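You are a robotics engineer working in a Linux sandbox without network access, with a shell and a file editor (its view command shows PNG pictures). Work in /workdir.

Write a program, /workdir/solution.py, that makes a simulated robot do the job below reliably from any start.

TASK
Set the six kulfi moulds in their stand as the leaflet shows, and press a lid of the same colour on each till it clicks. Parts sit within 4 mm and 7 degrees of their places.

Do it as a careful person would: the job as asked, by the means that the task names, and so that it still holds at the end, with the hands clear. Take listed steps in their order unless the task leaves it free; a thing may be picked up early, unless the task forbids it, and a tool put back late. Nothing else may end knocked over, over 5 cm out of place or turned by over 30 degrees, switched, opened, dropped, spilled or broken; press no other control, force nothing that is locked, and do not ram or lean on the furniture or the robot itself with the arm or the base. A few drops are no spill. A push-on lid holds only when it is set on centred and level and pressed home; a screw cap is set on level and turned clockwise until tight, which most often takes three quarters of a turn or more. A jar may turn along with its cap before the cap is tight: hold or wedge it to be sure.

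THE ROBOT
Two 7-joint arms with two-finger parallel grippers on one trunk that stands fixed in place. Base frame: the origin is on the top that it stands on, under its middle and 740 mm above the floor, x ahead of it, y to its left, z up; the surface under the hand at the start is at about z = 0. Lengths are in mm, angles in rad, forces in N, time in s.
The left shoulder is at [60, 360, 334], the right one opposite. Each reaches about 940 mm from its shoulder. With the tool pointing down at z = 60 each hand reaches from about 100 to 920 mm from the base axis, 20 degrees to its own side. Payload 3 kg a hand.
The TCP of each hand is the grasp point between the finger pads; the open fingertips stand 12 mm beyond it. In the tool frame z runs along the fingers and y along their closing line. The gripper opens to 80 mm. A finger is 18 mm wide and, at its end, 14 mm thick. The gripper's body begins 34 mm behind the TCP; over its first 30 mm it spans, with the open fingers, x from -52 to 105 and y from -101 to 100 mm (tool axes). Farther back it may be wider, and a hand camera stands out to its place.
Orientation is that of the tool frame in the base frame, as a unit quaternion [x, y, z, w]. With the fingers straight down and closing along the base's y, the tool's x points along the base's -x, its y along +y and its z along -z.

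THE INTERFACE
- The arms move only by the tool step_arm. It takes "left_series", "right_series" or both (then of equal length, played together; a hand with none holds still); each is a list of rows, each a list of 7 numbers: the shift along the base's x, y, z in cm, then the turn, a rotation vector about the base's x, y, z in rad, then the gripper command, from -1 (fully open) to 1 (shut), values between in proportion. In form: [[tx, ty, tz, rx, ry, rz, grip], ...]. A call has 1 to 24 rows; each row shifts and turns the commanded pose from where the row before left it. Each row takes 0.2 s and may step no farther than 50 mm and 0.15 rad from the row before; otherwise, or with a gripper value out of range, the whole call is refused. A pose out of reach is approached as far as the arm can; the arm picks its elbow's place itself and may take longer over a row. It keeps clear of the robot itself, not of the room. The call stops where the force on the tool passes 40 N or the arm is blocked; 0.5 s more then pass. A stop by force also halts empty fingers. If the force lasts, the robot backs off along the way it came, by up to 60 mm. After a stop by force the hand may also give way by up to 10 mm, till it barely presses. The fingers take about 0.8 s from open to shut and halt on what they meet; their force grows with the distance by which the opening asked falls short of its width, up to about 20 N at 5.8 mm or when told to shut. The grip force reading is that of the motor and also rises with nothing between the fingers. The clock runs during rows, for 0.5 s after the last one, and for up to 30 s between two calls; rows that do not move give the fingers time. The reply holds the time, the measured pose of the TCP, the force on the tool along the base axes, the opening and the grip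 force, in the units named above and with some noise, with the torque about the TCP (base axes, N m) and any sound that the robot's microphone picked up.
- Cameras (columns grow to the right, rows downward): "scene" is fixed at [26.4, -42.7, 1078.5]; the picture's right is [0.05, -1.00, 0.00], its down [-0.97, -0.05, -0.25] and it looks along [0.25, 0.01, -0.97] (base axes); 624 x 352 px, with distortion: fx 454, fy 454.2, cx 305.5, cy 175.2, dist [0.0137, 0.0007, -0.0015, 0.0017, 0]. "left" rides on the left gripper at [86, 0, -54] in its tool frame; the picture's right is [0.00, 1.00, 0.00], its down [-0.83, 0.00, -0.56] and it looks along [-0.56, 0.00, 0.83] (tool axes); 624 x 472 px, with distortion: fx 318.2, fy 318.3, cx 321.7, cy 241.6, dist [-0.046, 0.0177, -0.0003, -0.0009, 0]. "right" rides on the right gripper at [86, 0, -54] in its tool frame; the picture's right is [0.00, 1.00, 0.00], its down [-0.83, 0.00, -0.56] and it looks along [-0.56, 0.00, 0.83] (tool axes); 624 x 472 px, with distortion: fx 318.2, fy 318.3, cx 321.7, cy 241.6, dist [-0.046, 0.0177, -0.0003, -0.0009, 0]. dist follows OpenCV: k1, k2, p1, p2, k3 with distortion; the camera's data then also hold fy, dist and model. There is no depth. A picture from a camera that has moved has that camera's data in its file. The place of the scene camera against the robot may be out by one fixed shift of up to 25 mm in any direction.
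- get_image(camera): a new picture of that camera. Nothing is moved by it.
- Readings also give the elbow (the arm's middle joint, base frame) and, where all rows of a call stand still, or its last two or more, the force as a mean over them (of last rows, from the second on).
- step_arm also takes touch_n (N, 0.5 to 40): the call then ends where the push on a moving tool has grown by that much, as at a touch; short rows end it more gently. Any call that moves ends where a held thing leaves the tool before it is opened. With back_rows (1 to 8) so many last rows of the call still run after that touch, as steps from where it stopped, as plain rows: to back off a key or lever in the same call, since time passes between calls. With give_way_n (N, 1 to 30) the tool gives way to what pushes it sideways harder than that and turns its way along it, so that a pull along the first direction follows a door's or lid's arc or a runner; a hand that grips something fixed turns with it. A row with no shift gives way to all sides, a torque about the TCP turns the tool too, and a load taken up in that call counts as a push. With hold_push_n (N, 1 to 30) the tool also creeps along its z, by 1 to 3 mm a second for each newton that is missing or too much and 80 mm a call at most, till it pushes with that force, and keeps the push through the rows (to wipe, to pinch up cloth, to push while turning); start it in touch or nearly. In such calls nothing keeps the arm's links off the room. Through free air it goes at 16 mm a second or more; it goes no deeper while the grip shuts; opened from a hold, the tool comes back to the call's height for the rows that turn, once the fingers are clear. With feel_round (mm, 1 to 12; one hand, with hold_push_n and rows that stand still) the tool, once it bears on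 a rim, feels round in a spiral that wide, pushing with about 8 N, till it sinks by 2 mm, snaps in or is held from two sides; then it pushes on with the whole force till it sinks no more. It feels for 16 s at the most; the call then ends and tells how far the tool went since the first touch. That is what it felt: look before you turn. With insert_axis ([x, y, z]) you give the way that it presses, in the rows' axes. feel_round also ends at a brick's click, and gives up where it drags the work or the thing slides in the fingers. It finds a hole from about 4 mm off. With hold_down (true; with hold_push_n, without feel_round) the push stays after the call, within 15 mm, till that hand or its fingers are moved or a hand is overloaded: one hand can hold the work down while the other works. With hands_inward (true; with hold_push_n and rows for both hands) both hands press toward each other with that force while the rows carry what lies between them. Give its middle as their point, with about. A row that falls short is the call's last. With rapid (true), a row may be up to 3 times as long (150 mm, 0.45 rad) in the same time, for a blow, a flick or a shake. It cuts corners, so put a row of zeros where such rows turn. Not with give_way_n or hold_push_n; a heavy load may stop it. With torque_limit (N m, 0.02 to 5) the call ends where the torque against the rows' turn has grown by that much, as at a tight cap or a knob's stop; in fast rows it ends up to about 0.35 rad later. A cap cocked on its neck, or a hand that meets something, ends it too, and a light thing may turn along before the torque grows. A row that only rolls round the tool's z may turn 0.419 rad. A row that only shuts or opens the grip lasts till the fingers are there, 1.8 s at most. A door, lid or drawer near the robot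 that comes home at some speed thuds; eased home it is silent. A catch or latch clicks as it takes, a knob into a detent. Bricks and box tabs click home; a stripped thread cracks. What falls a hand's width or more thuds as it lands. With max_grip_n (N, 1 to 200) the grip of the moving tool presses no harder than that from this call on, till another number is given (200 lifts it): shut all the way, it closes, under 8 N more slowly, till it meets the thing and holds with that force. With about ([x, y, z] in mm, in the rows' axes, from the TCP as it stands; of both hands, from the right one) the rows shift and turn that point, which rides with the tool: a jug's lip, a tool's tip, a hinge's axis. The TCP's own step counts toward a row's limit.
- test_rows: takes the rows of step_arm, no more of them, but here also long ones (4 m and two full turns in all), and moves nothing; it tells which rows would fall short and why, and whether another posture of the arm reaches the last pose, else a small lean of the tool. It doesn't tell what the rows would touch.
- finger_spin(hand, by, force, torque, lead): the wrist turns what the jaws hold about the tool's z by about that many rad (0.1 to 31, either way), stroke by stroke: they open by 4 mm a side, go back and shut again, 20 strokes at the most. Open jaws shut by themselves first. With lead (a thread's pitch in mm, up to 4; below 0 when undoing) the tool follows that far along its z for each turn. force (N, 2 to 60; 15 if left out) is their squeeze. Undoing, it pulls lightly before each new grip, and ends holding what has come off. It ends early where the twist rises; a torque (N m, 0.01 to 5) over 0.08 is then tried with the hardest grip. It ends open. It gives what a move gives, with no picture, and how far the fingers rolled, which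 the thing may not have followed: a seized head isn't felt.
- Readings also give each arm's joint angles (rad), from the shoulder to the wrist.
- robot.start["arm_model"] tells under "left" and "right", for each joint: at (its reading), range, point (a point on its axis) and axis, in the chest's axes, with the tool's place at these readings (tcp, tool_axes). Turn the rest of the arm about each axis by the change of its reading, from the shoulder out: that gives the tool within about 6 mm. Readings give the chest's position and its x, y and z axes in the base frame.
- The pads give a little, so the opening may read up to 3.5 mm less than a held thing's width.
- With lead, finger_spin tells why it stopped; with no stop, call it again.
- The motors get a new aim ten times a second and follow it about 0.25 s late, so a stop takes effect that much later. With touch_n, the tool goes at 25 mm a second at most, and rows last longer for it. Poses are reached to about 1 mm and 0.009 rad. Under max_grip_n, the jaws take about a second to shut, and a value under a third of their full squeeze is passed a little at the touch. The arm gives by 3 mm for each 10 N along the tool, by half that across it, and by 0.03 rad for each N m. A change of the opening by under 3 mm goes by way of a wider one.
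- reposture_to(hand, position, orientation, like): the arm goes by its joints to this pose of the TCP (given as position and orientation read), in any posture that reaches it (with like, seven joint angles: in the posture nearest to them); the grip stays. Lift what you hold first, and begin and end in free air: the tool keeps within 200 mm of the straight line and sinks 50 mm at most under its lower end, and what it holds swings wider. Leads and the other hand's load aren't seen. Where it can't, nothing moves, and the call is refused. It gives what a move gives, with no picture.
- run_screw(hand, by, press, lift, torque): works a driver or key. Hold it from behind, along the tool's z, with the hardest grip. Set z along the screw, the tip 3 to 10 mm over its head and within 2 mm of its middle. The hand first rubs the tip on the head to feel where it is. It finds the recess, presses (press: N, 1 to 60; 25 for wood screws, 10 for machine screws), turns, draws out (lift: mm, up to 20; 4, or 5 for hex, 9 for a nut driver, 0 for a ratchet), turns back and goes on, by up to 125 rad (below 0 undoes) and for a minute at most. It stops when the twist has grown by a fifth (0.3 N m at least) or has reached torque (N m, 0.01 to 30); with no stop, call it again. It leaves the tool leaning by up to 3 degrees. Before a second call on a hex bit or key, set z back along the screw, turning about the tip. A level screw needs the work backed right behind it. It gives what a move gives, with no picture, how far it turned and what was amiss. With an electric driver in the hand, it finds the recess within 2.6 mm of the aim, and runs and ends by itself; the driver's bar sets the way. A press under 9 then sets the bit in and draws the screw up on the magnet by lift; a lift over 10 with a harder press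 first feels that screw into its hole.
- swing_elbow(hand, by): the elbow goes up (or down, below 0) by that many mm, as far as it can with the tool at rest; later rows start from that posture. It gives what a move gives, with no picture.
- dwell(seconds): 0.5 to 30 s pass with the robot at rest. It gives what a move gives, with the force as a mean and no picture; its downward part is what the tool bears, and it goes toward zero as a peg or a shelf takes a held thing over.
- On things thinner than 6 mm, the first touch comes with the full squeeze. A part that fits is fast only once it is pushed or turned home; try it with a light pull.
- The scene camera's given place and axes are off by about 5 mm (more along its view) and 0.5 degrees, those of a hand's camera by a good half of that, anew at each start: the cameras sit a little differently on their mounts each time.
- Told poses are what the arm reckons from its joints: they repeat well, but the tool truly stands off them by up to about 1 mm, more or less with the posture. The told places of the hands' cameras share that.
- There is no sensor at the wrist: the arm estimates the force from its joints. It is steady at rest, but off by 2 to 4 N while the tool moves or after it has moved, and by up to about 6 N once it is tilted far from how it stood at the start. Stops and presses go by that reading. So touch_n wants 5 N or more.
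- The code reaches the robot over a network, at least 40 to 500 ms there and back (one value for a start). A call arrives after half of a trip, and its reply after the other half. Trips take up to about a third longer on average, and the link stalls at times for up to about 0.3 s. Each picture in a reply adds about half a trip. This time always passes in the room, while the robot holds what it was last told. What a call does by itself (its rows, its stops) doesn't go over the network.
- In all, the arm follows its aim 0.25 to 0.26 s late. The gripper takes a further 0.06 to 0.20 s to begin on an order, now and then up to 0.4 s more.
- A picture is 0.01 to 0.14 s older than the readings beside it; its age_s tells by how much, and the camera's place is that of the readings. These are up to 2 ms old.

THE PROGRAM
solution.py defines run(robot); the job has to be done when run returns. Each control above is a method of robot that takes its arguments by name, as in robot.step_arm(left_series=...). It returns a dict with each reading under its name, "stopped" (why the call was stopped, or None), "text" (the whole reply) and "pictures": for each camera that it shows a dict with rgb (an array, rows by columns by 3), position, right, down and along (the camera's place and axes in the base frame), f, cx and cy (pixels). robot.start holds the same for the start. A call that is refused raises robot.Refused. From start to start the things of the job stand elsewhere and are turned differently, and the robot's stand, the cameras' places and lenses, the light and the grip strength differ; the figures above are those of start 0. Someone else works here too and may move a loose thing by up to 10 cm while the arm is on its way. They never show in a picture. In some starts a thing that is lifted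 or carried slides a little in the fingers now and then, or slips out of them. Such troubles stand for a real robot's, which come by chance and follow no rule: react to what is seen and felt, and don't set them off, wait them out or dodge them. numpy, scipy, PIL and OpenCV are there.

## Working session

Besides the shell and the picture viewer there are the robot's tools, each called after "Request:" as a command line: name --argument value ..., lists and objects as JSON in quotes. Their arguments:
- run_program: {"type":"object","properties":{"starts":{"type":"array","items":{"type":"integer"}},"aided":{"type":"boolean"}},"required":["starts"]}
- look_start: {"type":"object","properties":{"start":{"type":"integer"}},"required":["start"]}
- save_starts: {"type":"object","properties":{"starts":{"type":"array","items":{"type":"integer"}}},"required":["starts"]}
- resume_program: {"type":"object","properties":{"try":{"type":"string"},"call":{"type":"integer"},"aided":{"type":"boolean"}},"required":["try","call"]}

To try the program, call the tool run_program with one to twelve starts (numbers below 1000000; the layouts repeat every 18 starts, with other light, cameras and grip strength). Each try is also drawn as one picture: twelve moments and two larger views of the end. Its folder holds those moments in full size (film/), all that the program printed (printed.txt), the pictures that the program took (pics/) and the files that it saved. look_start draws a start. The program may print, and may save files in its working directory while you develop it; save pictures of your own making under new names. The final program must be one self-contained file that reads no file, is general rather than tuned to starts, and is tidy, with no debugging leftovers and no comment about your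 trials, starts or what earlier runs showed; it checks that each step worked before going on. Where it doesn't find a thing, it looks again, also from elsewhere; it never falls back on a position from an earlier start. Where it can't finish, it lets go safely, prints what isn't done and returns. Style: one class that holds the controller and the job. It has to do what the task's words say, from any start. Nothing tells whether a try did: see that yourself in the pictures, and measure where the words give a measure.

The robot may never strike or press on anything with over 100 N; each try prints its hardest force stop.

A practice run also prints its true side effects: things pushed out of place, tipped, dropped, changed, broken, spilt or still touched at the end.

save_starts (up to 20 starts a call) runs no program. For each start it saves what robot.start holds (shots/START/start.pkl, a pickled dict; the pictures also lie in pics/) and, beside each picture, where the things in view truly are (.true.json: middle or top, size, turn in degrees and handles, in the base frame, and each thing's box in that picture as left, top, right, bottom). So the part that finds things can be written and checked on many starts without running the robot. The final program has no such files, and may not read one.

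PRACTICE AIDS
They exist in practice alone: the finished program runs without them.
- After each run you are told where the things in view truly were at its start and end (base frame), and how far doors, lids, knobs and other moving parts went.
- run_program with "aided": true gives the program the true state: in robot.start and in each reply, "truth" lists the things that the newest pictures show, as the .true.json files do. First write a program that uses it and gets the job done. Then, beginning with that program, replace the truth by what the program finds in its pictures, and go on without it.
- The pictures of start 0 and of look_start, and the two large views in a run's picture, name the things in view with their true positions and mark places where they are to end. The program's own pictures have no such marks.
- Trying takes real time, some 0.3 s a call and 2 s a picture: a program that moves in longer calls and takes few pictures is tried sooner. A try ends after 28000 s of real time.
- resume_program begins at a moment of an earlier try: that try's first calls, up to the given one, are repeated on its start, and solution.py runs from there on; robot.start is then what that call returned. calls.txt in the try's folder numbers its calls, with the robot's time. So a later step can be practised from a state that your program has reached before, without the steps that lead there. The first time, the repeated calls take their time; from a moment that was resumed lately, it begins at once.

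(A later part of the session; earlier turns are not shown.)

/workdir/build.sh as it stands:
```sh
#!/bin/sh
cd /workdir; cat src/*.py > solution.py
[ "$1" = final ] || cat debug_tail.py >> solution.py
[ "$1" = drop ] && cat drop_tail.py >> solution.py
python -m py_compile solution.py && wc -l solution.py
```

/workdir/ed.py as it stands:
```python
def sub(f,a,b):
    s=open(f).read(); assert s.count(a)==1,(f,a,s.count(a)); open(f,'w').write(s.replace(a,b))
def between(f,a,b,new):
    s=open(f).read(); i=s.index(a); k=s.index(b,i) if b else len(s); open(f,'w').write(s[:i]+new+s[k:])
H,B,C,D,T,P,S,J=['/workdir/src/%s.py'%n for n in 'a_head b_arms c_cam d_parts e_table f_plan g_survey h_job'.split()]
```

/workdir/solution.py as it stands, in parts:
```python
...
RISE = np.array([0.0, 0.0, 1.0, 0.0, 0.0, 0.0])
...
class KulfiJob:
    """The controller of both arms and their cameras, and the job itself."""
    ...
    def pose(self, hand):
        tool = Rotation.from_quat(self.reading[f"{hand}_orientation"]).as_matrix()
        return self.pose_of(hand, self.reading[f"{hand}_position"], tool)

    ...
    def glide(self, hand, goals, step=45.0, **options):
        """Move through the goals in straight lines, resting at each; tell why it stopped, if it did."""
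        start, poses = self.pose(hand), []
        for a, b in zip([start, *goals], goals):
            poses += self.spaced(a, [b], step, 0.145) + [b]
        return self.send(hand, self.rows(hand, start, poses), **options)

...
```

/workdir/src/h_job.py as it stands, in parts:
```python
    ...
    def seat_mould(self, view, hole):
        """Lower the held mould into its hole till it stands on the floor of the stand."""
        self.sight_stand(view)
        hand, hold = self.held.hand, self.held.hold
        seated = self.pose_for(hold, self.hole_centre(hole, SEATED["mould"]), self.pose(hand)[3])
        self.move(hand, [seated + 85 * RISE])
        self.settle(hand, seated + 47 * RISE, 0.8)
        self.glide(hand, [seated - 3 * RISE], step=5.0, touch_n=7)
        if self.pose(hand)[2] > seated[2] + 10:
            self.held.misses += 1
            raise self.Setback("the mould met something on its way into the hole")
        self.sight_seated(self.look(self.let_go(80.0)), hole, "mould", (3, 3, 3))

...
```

```bash
cd /workdir && cp solution.py final_v1.py; ls runs/025_start81 runs/025_start81/film | head -40; cat runs/025_start81/printed.txt; head -5 runs/025_start81/calls.txt; grep -v "step_arm$\|get_image$\|test_rows$" runs/025_start81/calls.txt | head -20; ls runs/025_start81/pics | head -5; ls runs/025_start81/pics | wc -l
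```

```text
runs/025_start81:
calls.txt
film
film.png
pics
printed.txt
solution.py

runs/025_start81/film:
00_0s.png
01_24s.png
02_51s.png
03_91s.png
04_116s.png
05_159s.png
06_203s.png
07_254s.png
08_323s.png
09_401s.png
10_496s.png
11_591s.png
At the mould of the back right hole: the pink mould isn't where it was.
All six moulds are in the stand with their lids on.
1 1.2 s step_arm
2 2.5 s step_arm
3 3.6 s step_arm
4 4.6 s step_arm
5 7.0 s step_arm
315 590.8 s reposture_to
000_left.json
000_left.png
000_right.json
000_right.png
000_scene.json
168
```

View /workdir/runs/025_start81/film.png

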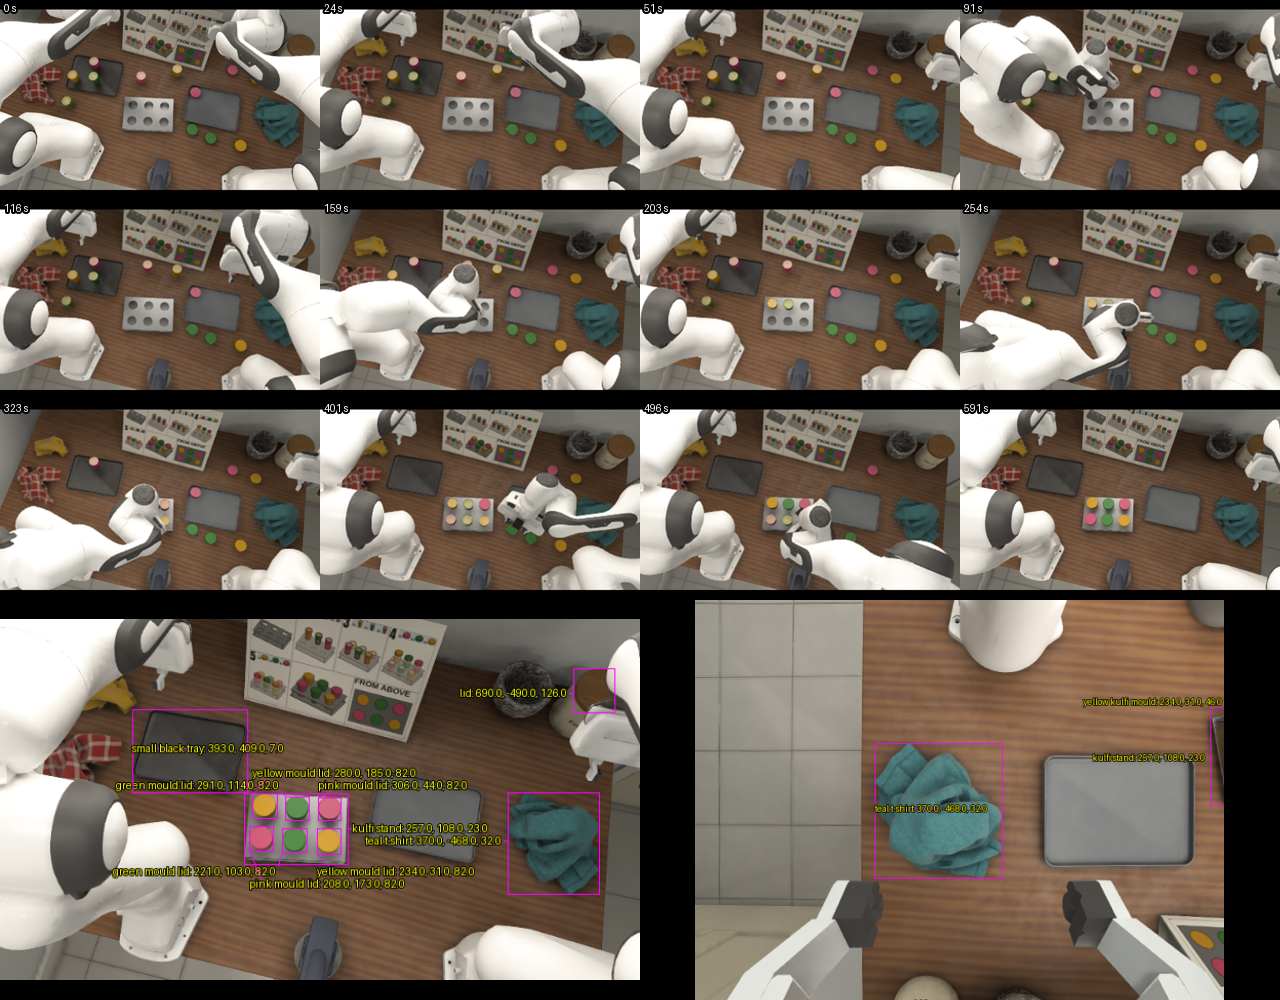

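```bash
cd /workdir && tail -12 runs/025_start81/calls.txt; ./build.sh
```

```text
304 567.0 s step_arm
305 570.1 s step_arm
306 571.8 s step_arm
307 573.5 s step_arm
308 573.9 s get_image
309 575.2 s step_arm
310 576.4 s step_arm
311 577.6 s step_arm
312 578.0 s test_rows
313 583.7 s step_arm
314 586.4 s step_arm
315 590.8 s reposture_to
1489 solution.py
```

Request:
run_program --starts '[81,90]'

```text
start 81: the program ran to its end; ended at 560 s after 299 calls; force stops 1, the hardest at 40 N; side effects: none; picture: runs/026_start81/film.png
truly, at the start (base frame, mm): kulfi stand middle [257.0, 108.0, 23.0], turned -80.0 degrees; yellow kulfi mould middle [486.0, 24.0, 39.0], turned -66.0 degrees; green kulfi mould middle [225.0, 474.0, 39.0], turned -35.0 degrees; pink kulfi mould middle [416.0, 179.0, 39.0], turned -7.0 degrees; pink kulfi mould middle [434.0, 410.0, 43.0], turned 93.0 degrees; green kulfi mould middle [363.0, 391.0, 43.0], turned 31.0 degrees; yellow kulfi mould middle [348.0, 486.0, 43.0], turned 93.0 degrees; yellow mould lid middle [549.0, -354.0, 8.0], turned 77.0 degrees; green mould lid middle [217.0, -189.0, 8.0], turned -76.0 degrees; pink mould lid middle [567.0, -239.0, 8.0], turned 125.0 degrees; pink mould lid middle [413.0, -84.0, 12.0], turned -55.0 degrees; green mould lid middle [237.0, -102.0, 8.0], turned -11.0 degrees; yellow mould lid middle [215.0, -325.0, 8.0], turned 10.0 degrees; small grey tray middle [360.0, -175.0, 7.0], turned -90.0 degrees; kulfi leaflet middle [641.0, 103.0, 133.0], turned -93.0 degrees; stone mortar middle [700.0, -340.0, 45.0], turned -90.0 degrees
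truly, at the end (base frame, mm): kulfi stand middle [257.0, 108.0, 23.0], turned -80.0 degrees; yellow kulfi mould middle [280.0, 186.0, 46.0], turned 22.0 degrees; green kulfi mould middle [220.0, 103.0, 46.0], turned -114.0 degrees; pink kulfi mould middle [305.0, 44.0, 46.0], turned -29.0 degrees; pink kulfi mould middle [207.0, 173.0, 46.0], turned 51.0 degrees; green kulfi mould middle [292.0, 116.0, 46.0], turned -96.0 degrees; yellow kulfi mould middle [234.0, 29.0, 46.0], turned 0.0 degrees; yellow mould lid middle [234.0, 29.0, 82.0], turned 143.0 degrees; green mould lid middle [220.0, 103.0, 82.0], turned 34.0 degrees; pink mould lid middle [207.0, 173.0, 82.0], turned -120.0 degrees; pink mould lid middle [305.0, 44.0, 82.0], turned 14.0 degrees; green mould lid middle [292.0, 116.0, 82.0], turned -37.0 degrees; yellow mould lid middle [280.0, 186.0, 82.0], turned -160.0 degrees; teal t-shirt middle [370.0, -468.0, 32.0], its own corners (two of the hem, then the upper outer ends) [[365.0, -389.0, 1.0], [373.0, -461.0, 1.0], [271.0, -517.0, 1.0], [446.0, -413.0, 1.0]], the middle of its top edge [347.0, -552.0, 5.0], 20% lying open; small black tray middle [393.0, 409.0, 7.0], turned -87.0 degrees; lid middle [690.0, -490.0, 126.0], turned -90.0 degrees
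All six moulds are in the stand with their lids on.
real 770 {'step_arm': 512.64, 'get_image': 115.87, 'test_rows': 67.34, 'reposture_to': 2.78} cpu 73 views 74

start 90: the program ran to its end; ended at 441 s after 274 calls; force stops 0; side effects: none; picture: runs/026_start90/film.png
truly, at the start (base frame, mm): kulfi stand middle [319.0, 1.0, 23.0], turned 47.0 degrees; yellow kulfi mould middle [319.0, 275.0, 43.0], turned 90.0 degrees; green kulfi mould middle [342.0, 342.0, 43.0], turned 140.0 degrees; pink kulfi mould middle [319.0, 196.0, 43.0], turned 90.0 degrees; pink kulfi mould middle [401.0, 275.0, 43.0], turned 90.0 degrees; green kulfi mould middle [221.0, 291.0, 39.0], turned 15.0 degrees; yellow kulfi mould middle [502.0, 395.0, 39.0], turned 105.0 degrees; yellow mould lid middle [571.0, -349.0, 8.0], turned -152.0 degrees; green mould lid middle [534.0, -271.0, 8.0], turned -93.0 degrees; pink mould lid middle [241.0, -303.0, 8.0], turned -11.0 degrees; pink mould lid middle [364.0, -434.0, 8.0], turned 90.0 degrees; green mould lid middle [365.0, -253.0, 12.0], turned -84.0 degrees; yellow mould lid middle [211.0, -183.0, 8.0], turned -158.0 degrees; kulfi leaflet middle [615.0, -3.0, 133.0], turned -102.0 degrees; small grey tray middle [360.0, -275.0, 7.0], turned -90.0 degrees; stone mortar middle [700.0, -440.0, 45.0], turned -90.0 degrees
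truly, at the end (base frame, mm): kulfi stand middle [319.0, 1.0, 23.0], turned 47.0 degrees; yellow kulfi mould middle [394.0, 29.0, 46.0], turned -124.0 degrees; green kulfi mould middle [293.0, 27.0, 46.0], turned 174.0 degrees; pink kulfi mould middle [295.0, -75.0, 46.0], turned 118.0 degrees; pink kulfi mould middle [341.0, 80.0, 46.0], turned 15.0 degrees; green kulfi mould middle [346.0, -23.0, 46.0], turned 55.0 degrees; yellow kulfi mould middle [243.0, -25.0, 46.0], turned 91.0 degrees; yellow mould lid middle [243.0, -25.0, 82.0], turned -141.0 degrees; green mould lid middle [293.0, 27.0, 82.0], turned -174.0 degrees; pink mould lid middle [295.0, -75.0, 82.0], turned 90.0 degrees; pink mould lid middle [341.0, 80.0, 82.0], turned 19.0 degrees; green mould lid middle [346.0, -23.0, 82.0], turned -25.0 degrees; yellow mould lid middle [394.0, 29.0, 82.0], turned 161.0 degrees; teal t-shirt middle [369.0, -568.0, 32.0], its own corners (two of the hem, then the upper outer ends) [[365.0, -489.0, 1.0], [373.0, -561.0, 1.0], [271.0, -617.0, 1.0], [446.0, -513.0, 1.0]], the middle of its top edge [347.0, -652.0, 5.0], 20% lying open; red checked cloth middle [302.0, 570.0, 24.0], its own corners [[383.0, 573.0, 1.0], [331.0, 473.0, 1.0], [215.0, 457.0, 18.0], [347.0, 616.0, 1.0]], 21% lying open; yellow dishcloth middle [490.0, 556.0, 18.0], its own corners [[447.0, 566.0, 6.0], [490.0, 481.0, 1.0], [544.0, 589.0, 6.0], [499.0, 669.0, 2.0]], 25% lying open
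All six moulds are in the stand with their lids on.
real 648 {'step_arm': 432.94, 'get_image': 95.73, 'test_rows': 47.16, 'reposture_to': 12.39} cpu 62 views 68
```

```bash
cd /workdir && grep -v fit_any_way runs/026_start81/log.txt | grep -v "changed by as much" | grep -n -B9 -A8 "stopped" | cut -c1-330; grep -n "swing\|not in reach" runs/026_start90/log.txt | cut -c1-200 | head -30
```

```text
170-[ 254.9]     sight mould green [370.36 350.59  82.84]  sup 0.67 score 0.67 seen 1.00
171-[ 257.5] send left 1 {} [371.3  350.1   70.3    0.17   0.    -0.01] F [0.0, 0.7, 2.5] gap 43.8  
172-[ 259.3] send left 5 {} [370.4  349.8  164.6    0.17  -0.    -0.  ] F [-0.9, -0.1, -1.0] gap 43.8  
173-[ 262.8] send left 11 {} [222.4  101.7  164.4   -0.67   0.     0.  ] F [0.4, -0.3, 1.0] gap 43.8  
174-[ 262.8] look 36 left
175-[ 262.8]     hold [-0.47  0.22 12.31  0.02 -0.01] True
176-[ 262.8]     stand [257.05 107.86  46.    -1.39]
177-[ 264.7] send left 2 {} [222.1  100.7  158.1   -0.66   0.01  -0.01] F [-1.4, 0.2, 0.7] gap 43.8  
178-[ 266.2] send left 4 {} [221.8  100.9  119.3   -0.66   0.02  -0.01] F [-1.5, 0.7, 1.2] gap 43.8  
179:[ 269.2] send left 11 {'touch_n': 7} [223.3   99.2   73.    -0.66   0.01  -0.  ] F [0.0, -0.1, 2.3] gap 43.5  stopped in row 11 (left hand): the force on the tool passed its limit at 40 N (the readings are from after the stop); the commanded pose is now the measured one
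180-[ 270.4] send left 1 {} [223.1   99.7   73.1   -0.66   0.01  -0.  ] F [-0.4, -0.7, 1.7] gap 54.6  
181-[ 272.5] send left 5 {} [222.8   99.7  153.    -0.66   0.01  -0.  ] F [0.3, -1.2, 0.6] gap 54.6  
182-[ 272.5] look 37 left
183-[ 272.5]     sight_seated mould green [220.01 102.8   86.13]  sup 0.87 score 0.87 seen 1.00
184-[ 272.5] ==== step (5, 'mould')
185-[ 277.5] send left 10 {} [434.1  410.9  164.3    0.17   0.35   0.  ] F [-1.9, -1.8, 1.0] gap 63.6  
186-[ 277.5] look 38 left
187-[ 277.5]     fetchsight mould pink [434.74 410.8   43.63   0.    -0.01] [434.54 410.68  82.63] sup 0.93 score 0.93 seen 1.00
72:[  97.6] not in reach right [[221.88581911282904, 292.45108257918804, 165.0, 2.617993877991495, -4.440892098500626e-16, 0.0], [221.88581911282904, 292.45108257918804, 66.0, 2.617993877991495, -4.44
73:[  97.6] not in reach right [[221.88581911282904, 292.45108257918804, 200.0, 2.617993877991495, -4.440892098500626e-16, 0.0], [221.88581911282904, 292.45108257918804, 165.0, 2.617993877991495, -4.4
99:[ 139.3] swing right True [ 390.1 -419.9  349.9   -0.     0.6   -0. ] [-0.052, -0.267, -0.072, 2.281, -0.087, 1.726, -0.099] [56.0, -366.0, 661.0] 
197:[ 248.4] swing left True [390.4 420.1 349.9  -0.    0.6   0. ] [-0.054, -0.267, -0.072, 2.281, -0.087, 1.724, -0.105] [56.0, 366.0, 661.0] 
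370:[ 441.4] swing right True [ 390.1  -420.3   350.2    -0.      0.59    0.  ] [-0.051, -0.272, -0.077, 2.285, -0.086, 1.721, -0.101] [54.0, -366.0, 661.0] 
```

```bash
cd /workdir && grep -n " 26[0-9]\.[0-9] s" runs/026_start81/calls.txt; cat exp_tail.py | head -30; grep -h "touch_n': 7" runs/02[34]_*/log.txt | python -c "
import sys,re,numpy as np
z=[];n=0
for l in sys.stdin:
    p=np.array(re.search(r'\} \[(.*?)\]',l).group(1).split(),float); z.append(p[2]); n+='stopped' in l
print(len(z),n,np.percentile(z,[0,5,50,95,100]))"
```

```text
136:136 262.8 s step_arm
137:137 263.1 s get_image
138:138 264.7 s step_arm
139:139 266.2 s step_arm
140:140 269.2 s step_arm


def run(robot):
    j = Dbg(Timed(robot))
    for hand in SIDE:
        pose = j.pose(hand); j.glide(hand, [np.r_[pose[:2], max(pose[2], HIGH + 10), pose[3:]]])
    j.survey()
    for hole, depth in ((0, 12.0), (1, 6.0)):
        GRIP_DEPTH['mould'] = depth
        j.fetch('mould', hole)
        load = j.held; hand = load.hand
        world = j.obstacles(hand)
        def options():
            for spot in j.free_spots(hand, world):
                for yaw in j.yaws(hand, spot)[::2]:
                    down = j.resting_pose(load, spot, yaw, load.hold[3] + 1.0)
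                    poses = [down + 100 * RISE, down + 50 * RISE, down]
                    yield j.trouble(hand, world, poses, 60, load), poses
        j.carry(options)
        j.move(hand, [j.pose(hand) - 65 * RISE])
        for force in (10, 6, 4, 3, 2, 1.5, 1.0):
            p = j.pose(hand)
            j.send(hand, j.rows(hand, p, [p] * 8), max_grip_n=force)
            j.look(hand)
            t = min((t for t in j.truth if 'mould' in t['name']), key=lambda t: np.linalg.norm(t['centre'] - j.pose(hand)[:3]))
            print(force, j.pose(hand), j.gap(hand), j.reading[hand + '_finger_force'], j.reading[hand + '_force'], t['centre'], t['tilt'])
            if j.gap(hand) < 20: break
        j.send(hand, j.rows(hand, p, [p] * 4), max_grip_n=200)
        if j.holds():
            j.move(hand, [j.pose(hand) - 15 * RISE])
144 144 [71.8 72.3 73.1 73.9 74.6]
```

```bash
cd /workdir && cat src/*.py > solution.py && cat >> solution.py <<'EOF'


def run(robot):
    np.set_printoptions(precision=2, suppress=True, linewidth=200)
    j = KulfiJob.__new__(KulfiJob); j.robot = robot; j.reading = robot.start; j.heard = []; j.grip = {'left': 1.0}
    top = j.pose('left'); seated = np.r_[221.7, 101.0, 72.7, top[3:]]
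    def show(tag, r): print(tag, j.reading['time_s'], j.pose('left'), j.reading['left_force'], j.reading['left_joint angles'], (r or '')[:90])
    show('start', '')
    for step in (2.0, 2.0, 1.5, 5.0, 2.0):
        show('fast', j.glide('left', [seated + 9 * RISE], step=5.0, touch_n=7))
        show('slow %s' % step, j.glide('left', [seated - 3 * RISE], step=step, touch_n=7))
        j.glide('left', [top], step=10.0)
EOF
```

```text
(no output)
```

Request:
resume_program --try "026_start81" --call 139

```text
start 81: the program ran to its end; ended at 300 s after 15 calls; force stops 1, the hardest at 44 N; side effects: kulfi mould is still touched; picture: runs/027_start81/film.png
truly, at the start (base frame, mm): kulfi stand middle [257.0, 108.0, 23.0], turned -80.0 degrees; yellow kulfi mould middle [486.0, 24.0, 39.0], turned -66.0 degrees; green kulfi mould middle [225.0, 474.0, 39.0], turned -35.0 degrees; pink kulfi mould middle [416.0, 179.0, 39.0], turned -7.0 degrees; pink kulfi mould middle [434.0, 410.0, 43.0], turned 93.0 degrees; green kulfi mould middle [363.0, 391.0, 43.0], turned 31.0 degrees; yellow kulfi mould middle [348.0, 486.0, 43.0], turned 93.0 degrees; yellow mould lid middle [549.0, -354.0, 8.0], turned 77.0 degrees; green mould lid middle [217.0, -189.0, 8.0], turned -76.0 degrees; pink mould lid middle [567.0, -239.0, 8.0], turned 125.0 degrees; pink mould lid middle [413.0, -84.0, 12.0], turned -55.0 degrees; green mould lid middle [237.0, -102.0, 8.0], turned -11.0 degrees; yellow mould lid middle [215.0, -325.0, 8.0], turned 10.0 degrees; small grey tray middle [360.0, -175.0, 7.0], turned -90.0 degrees; kulfi leaflet middle [641.0, 103.0, 133.0], turned -93.0 degrees; stone mortar middle [700.0, -340.0, 45.0], turned -90.0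 degrees
truly, at the end (base frame, mm): kulfi stand middle [257.0, 108.0, 23.0], turned -80.0 degrees; yellow kulfi mould middle [280.0, 185.0, 46.0], turned 22.0 degrees; green kulfi mould middle [218.0, 104.0, 94.0], turned -115.0 degrees; pink kulfi mould middle [304.0, 45.0, 46.0], turned -29.0 degrees; pink kulfi mould middle [434.0, 410.0, 43.0], turned 93.0 degrees; green kulfi mould middle [292.0, 116.0, 46.0], turned -96.0 degrees; yellow kulfi mould middle [233.0, 30.0, 46.0], turned 0.0 degrees; yellow mould lid middle [549.0, -354.0, 8.0], turned 77.0 degrees; green mould lid middle [217.0, -189.0, 8.0], turned -76.0 degrees; pink mould lid middle [567.0, -239.0, 8.0], turned 125.0 degrees; pink mould lid middle [413.0, -84.0, 12.0], turned -55.0 degrees; green mould lid middle [237.0, -102.0, 8.0], turned -11.0 degrees; yellow mould lid middle [215.0, -325.0, 8.0], turned 10.0 degrees; teal t-shirt middle [370.0, -468.0, 32.0], its own corners (two of the hem, then the upper outer ends) [[365.0, -389.0, 1.0], [373.0, -461.0, 1.0], [271.0, -517.0, 1.0], [446.0, -413.0, 1.0]], the middle of its top edge [347.0, -552.0, 5.0], 20% lying open; small grey tray middle [360.0, -175.0, 7.0], turned -90.0 degrees; small black tray middle [393.0, 409.0, 7.0], turned -87.0 degrees
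start 266.2 [221.7  100.9  119.3   -0.66   0.02  -0.01] [-1.5, 0.7, 1.2] [0.267, -0.309, 0.927, 2.979, 0.646, 0.443, -0.094] 
fast 268.8 [221.7  100.7   81.8   -0.66   0.02  -0.01] [0.0, -0.9, 0.6] [0.044, -0.068, 1.068, 2.988, 0.361, 0.211, 0.091] 
slow 2.0 271.0 [222.4  100.8   73.6   -0.66   0.02  -0.01] [-0.2, -0.8, 2.3] [-0.079, 0.007, 1.096, 2.993, 0.054, 0.157, 0.298] stopped in row 7 (left hand): the force on the tool changed by as much as was asked; the c
fast 275.6 [221.3  100.9   81.1   -0.66   0.02  -0.01] [-0.2, -0.8, 0.2] [-0.082, -0.075, 1.211, 2.986, 0.415, 0.213, 0.054] 
slow 2.0 277.6 [222.   100.7   73.5   -0.66   0.02  -0.  ] [-0.6, -0.9, 0.9] [-0.3, 0.01, 1.3, 2.993, -0.024, 0.161, 0.36] stopped in row 6 (left hand): the force on the tool changed by as much as was asked; the c
fast 282.3 [221.8  100.8   81.5   -0.67   0.01  -0.01] [0.3, 0.1, 1.1] [-0.222, -0.11, 1.395, 2.976, 0.565, 0.227, -0.049] 
slow 1.5 284.6 [222.7  100.7   73.6   -0.66   0.02  -0.01] [-0.1, -0.7, 5.8] [-0.668, -0.044, 1.77, 2.981, 0.342, 0.176, 0.099] stopped in row 7 (left hand): the force on the tool changed by as much as was asked; the c
fast 289.2 [221.6  101.3   82.3   -0.67   0.01  -0.01] [2.5, -0.2, 0.7] [-0.136, -0.101, 1.297, 2.983, 0.518, 0.218, -0.017] 
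slow 5.0 290.9 [223.    98.1   72.9   -0.66   0.01   0.01] [-1.5, -0.3, 5.9] [-0.389, 0.072, 1.281, 2.971, -0.419, 0.18, 0.639] stopped in row 4 (left hand): the force on the tool passed its limit at 44 N (the readings
fast 295.5 [222.2  100.6   81.5   -0.67   0.02  -0.01] [-1.2, -0.4, 1.1] [-0.829, 0.145, 1.655, 2.967, -0.586, 0.244, 0.73] 
slow 2.0 297.6 [223.4  100.1   73.5   -0.66   0.02  -0.01] [0.1, -4.2, 1.9] [-0.478, 0.073, 1.37, 2.981, -0.347, 0.171, 0.572] stopped in row 7 (left hand): the force on the tool changed by as much as was asked; the c
```

```bash
cd /workdir && python - <<'EOF'
from ed import *
sub(J,"""        self.glide(hand, [seated - 3 * RISE], step=5.0, touch_n=7)
""","""        if not self.glide(hand, [seated + 9 * RISE], step=5.0, touch_n=7):
            self.glide(hand, [seated - 3 * RISE], step=2.0, touch_n=7)
""")
EOF
./build.sh
```

```text
1490 solution.py
```

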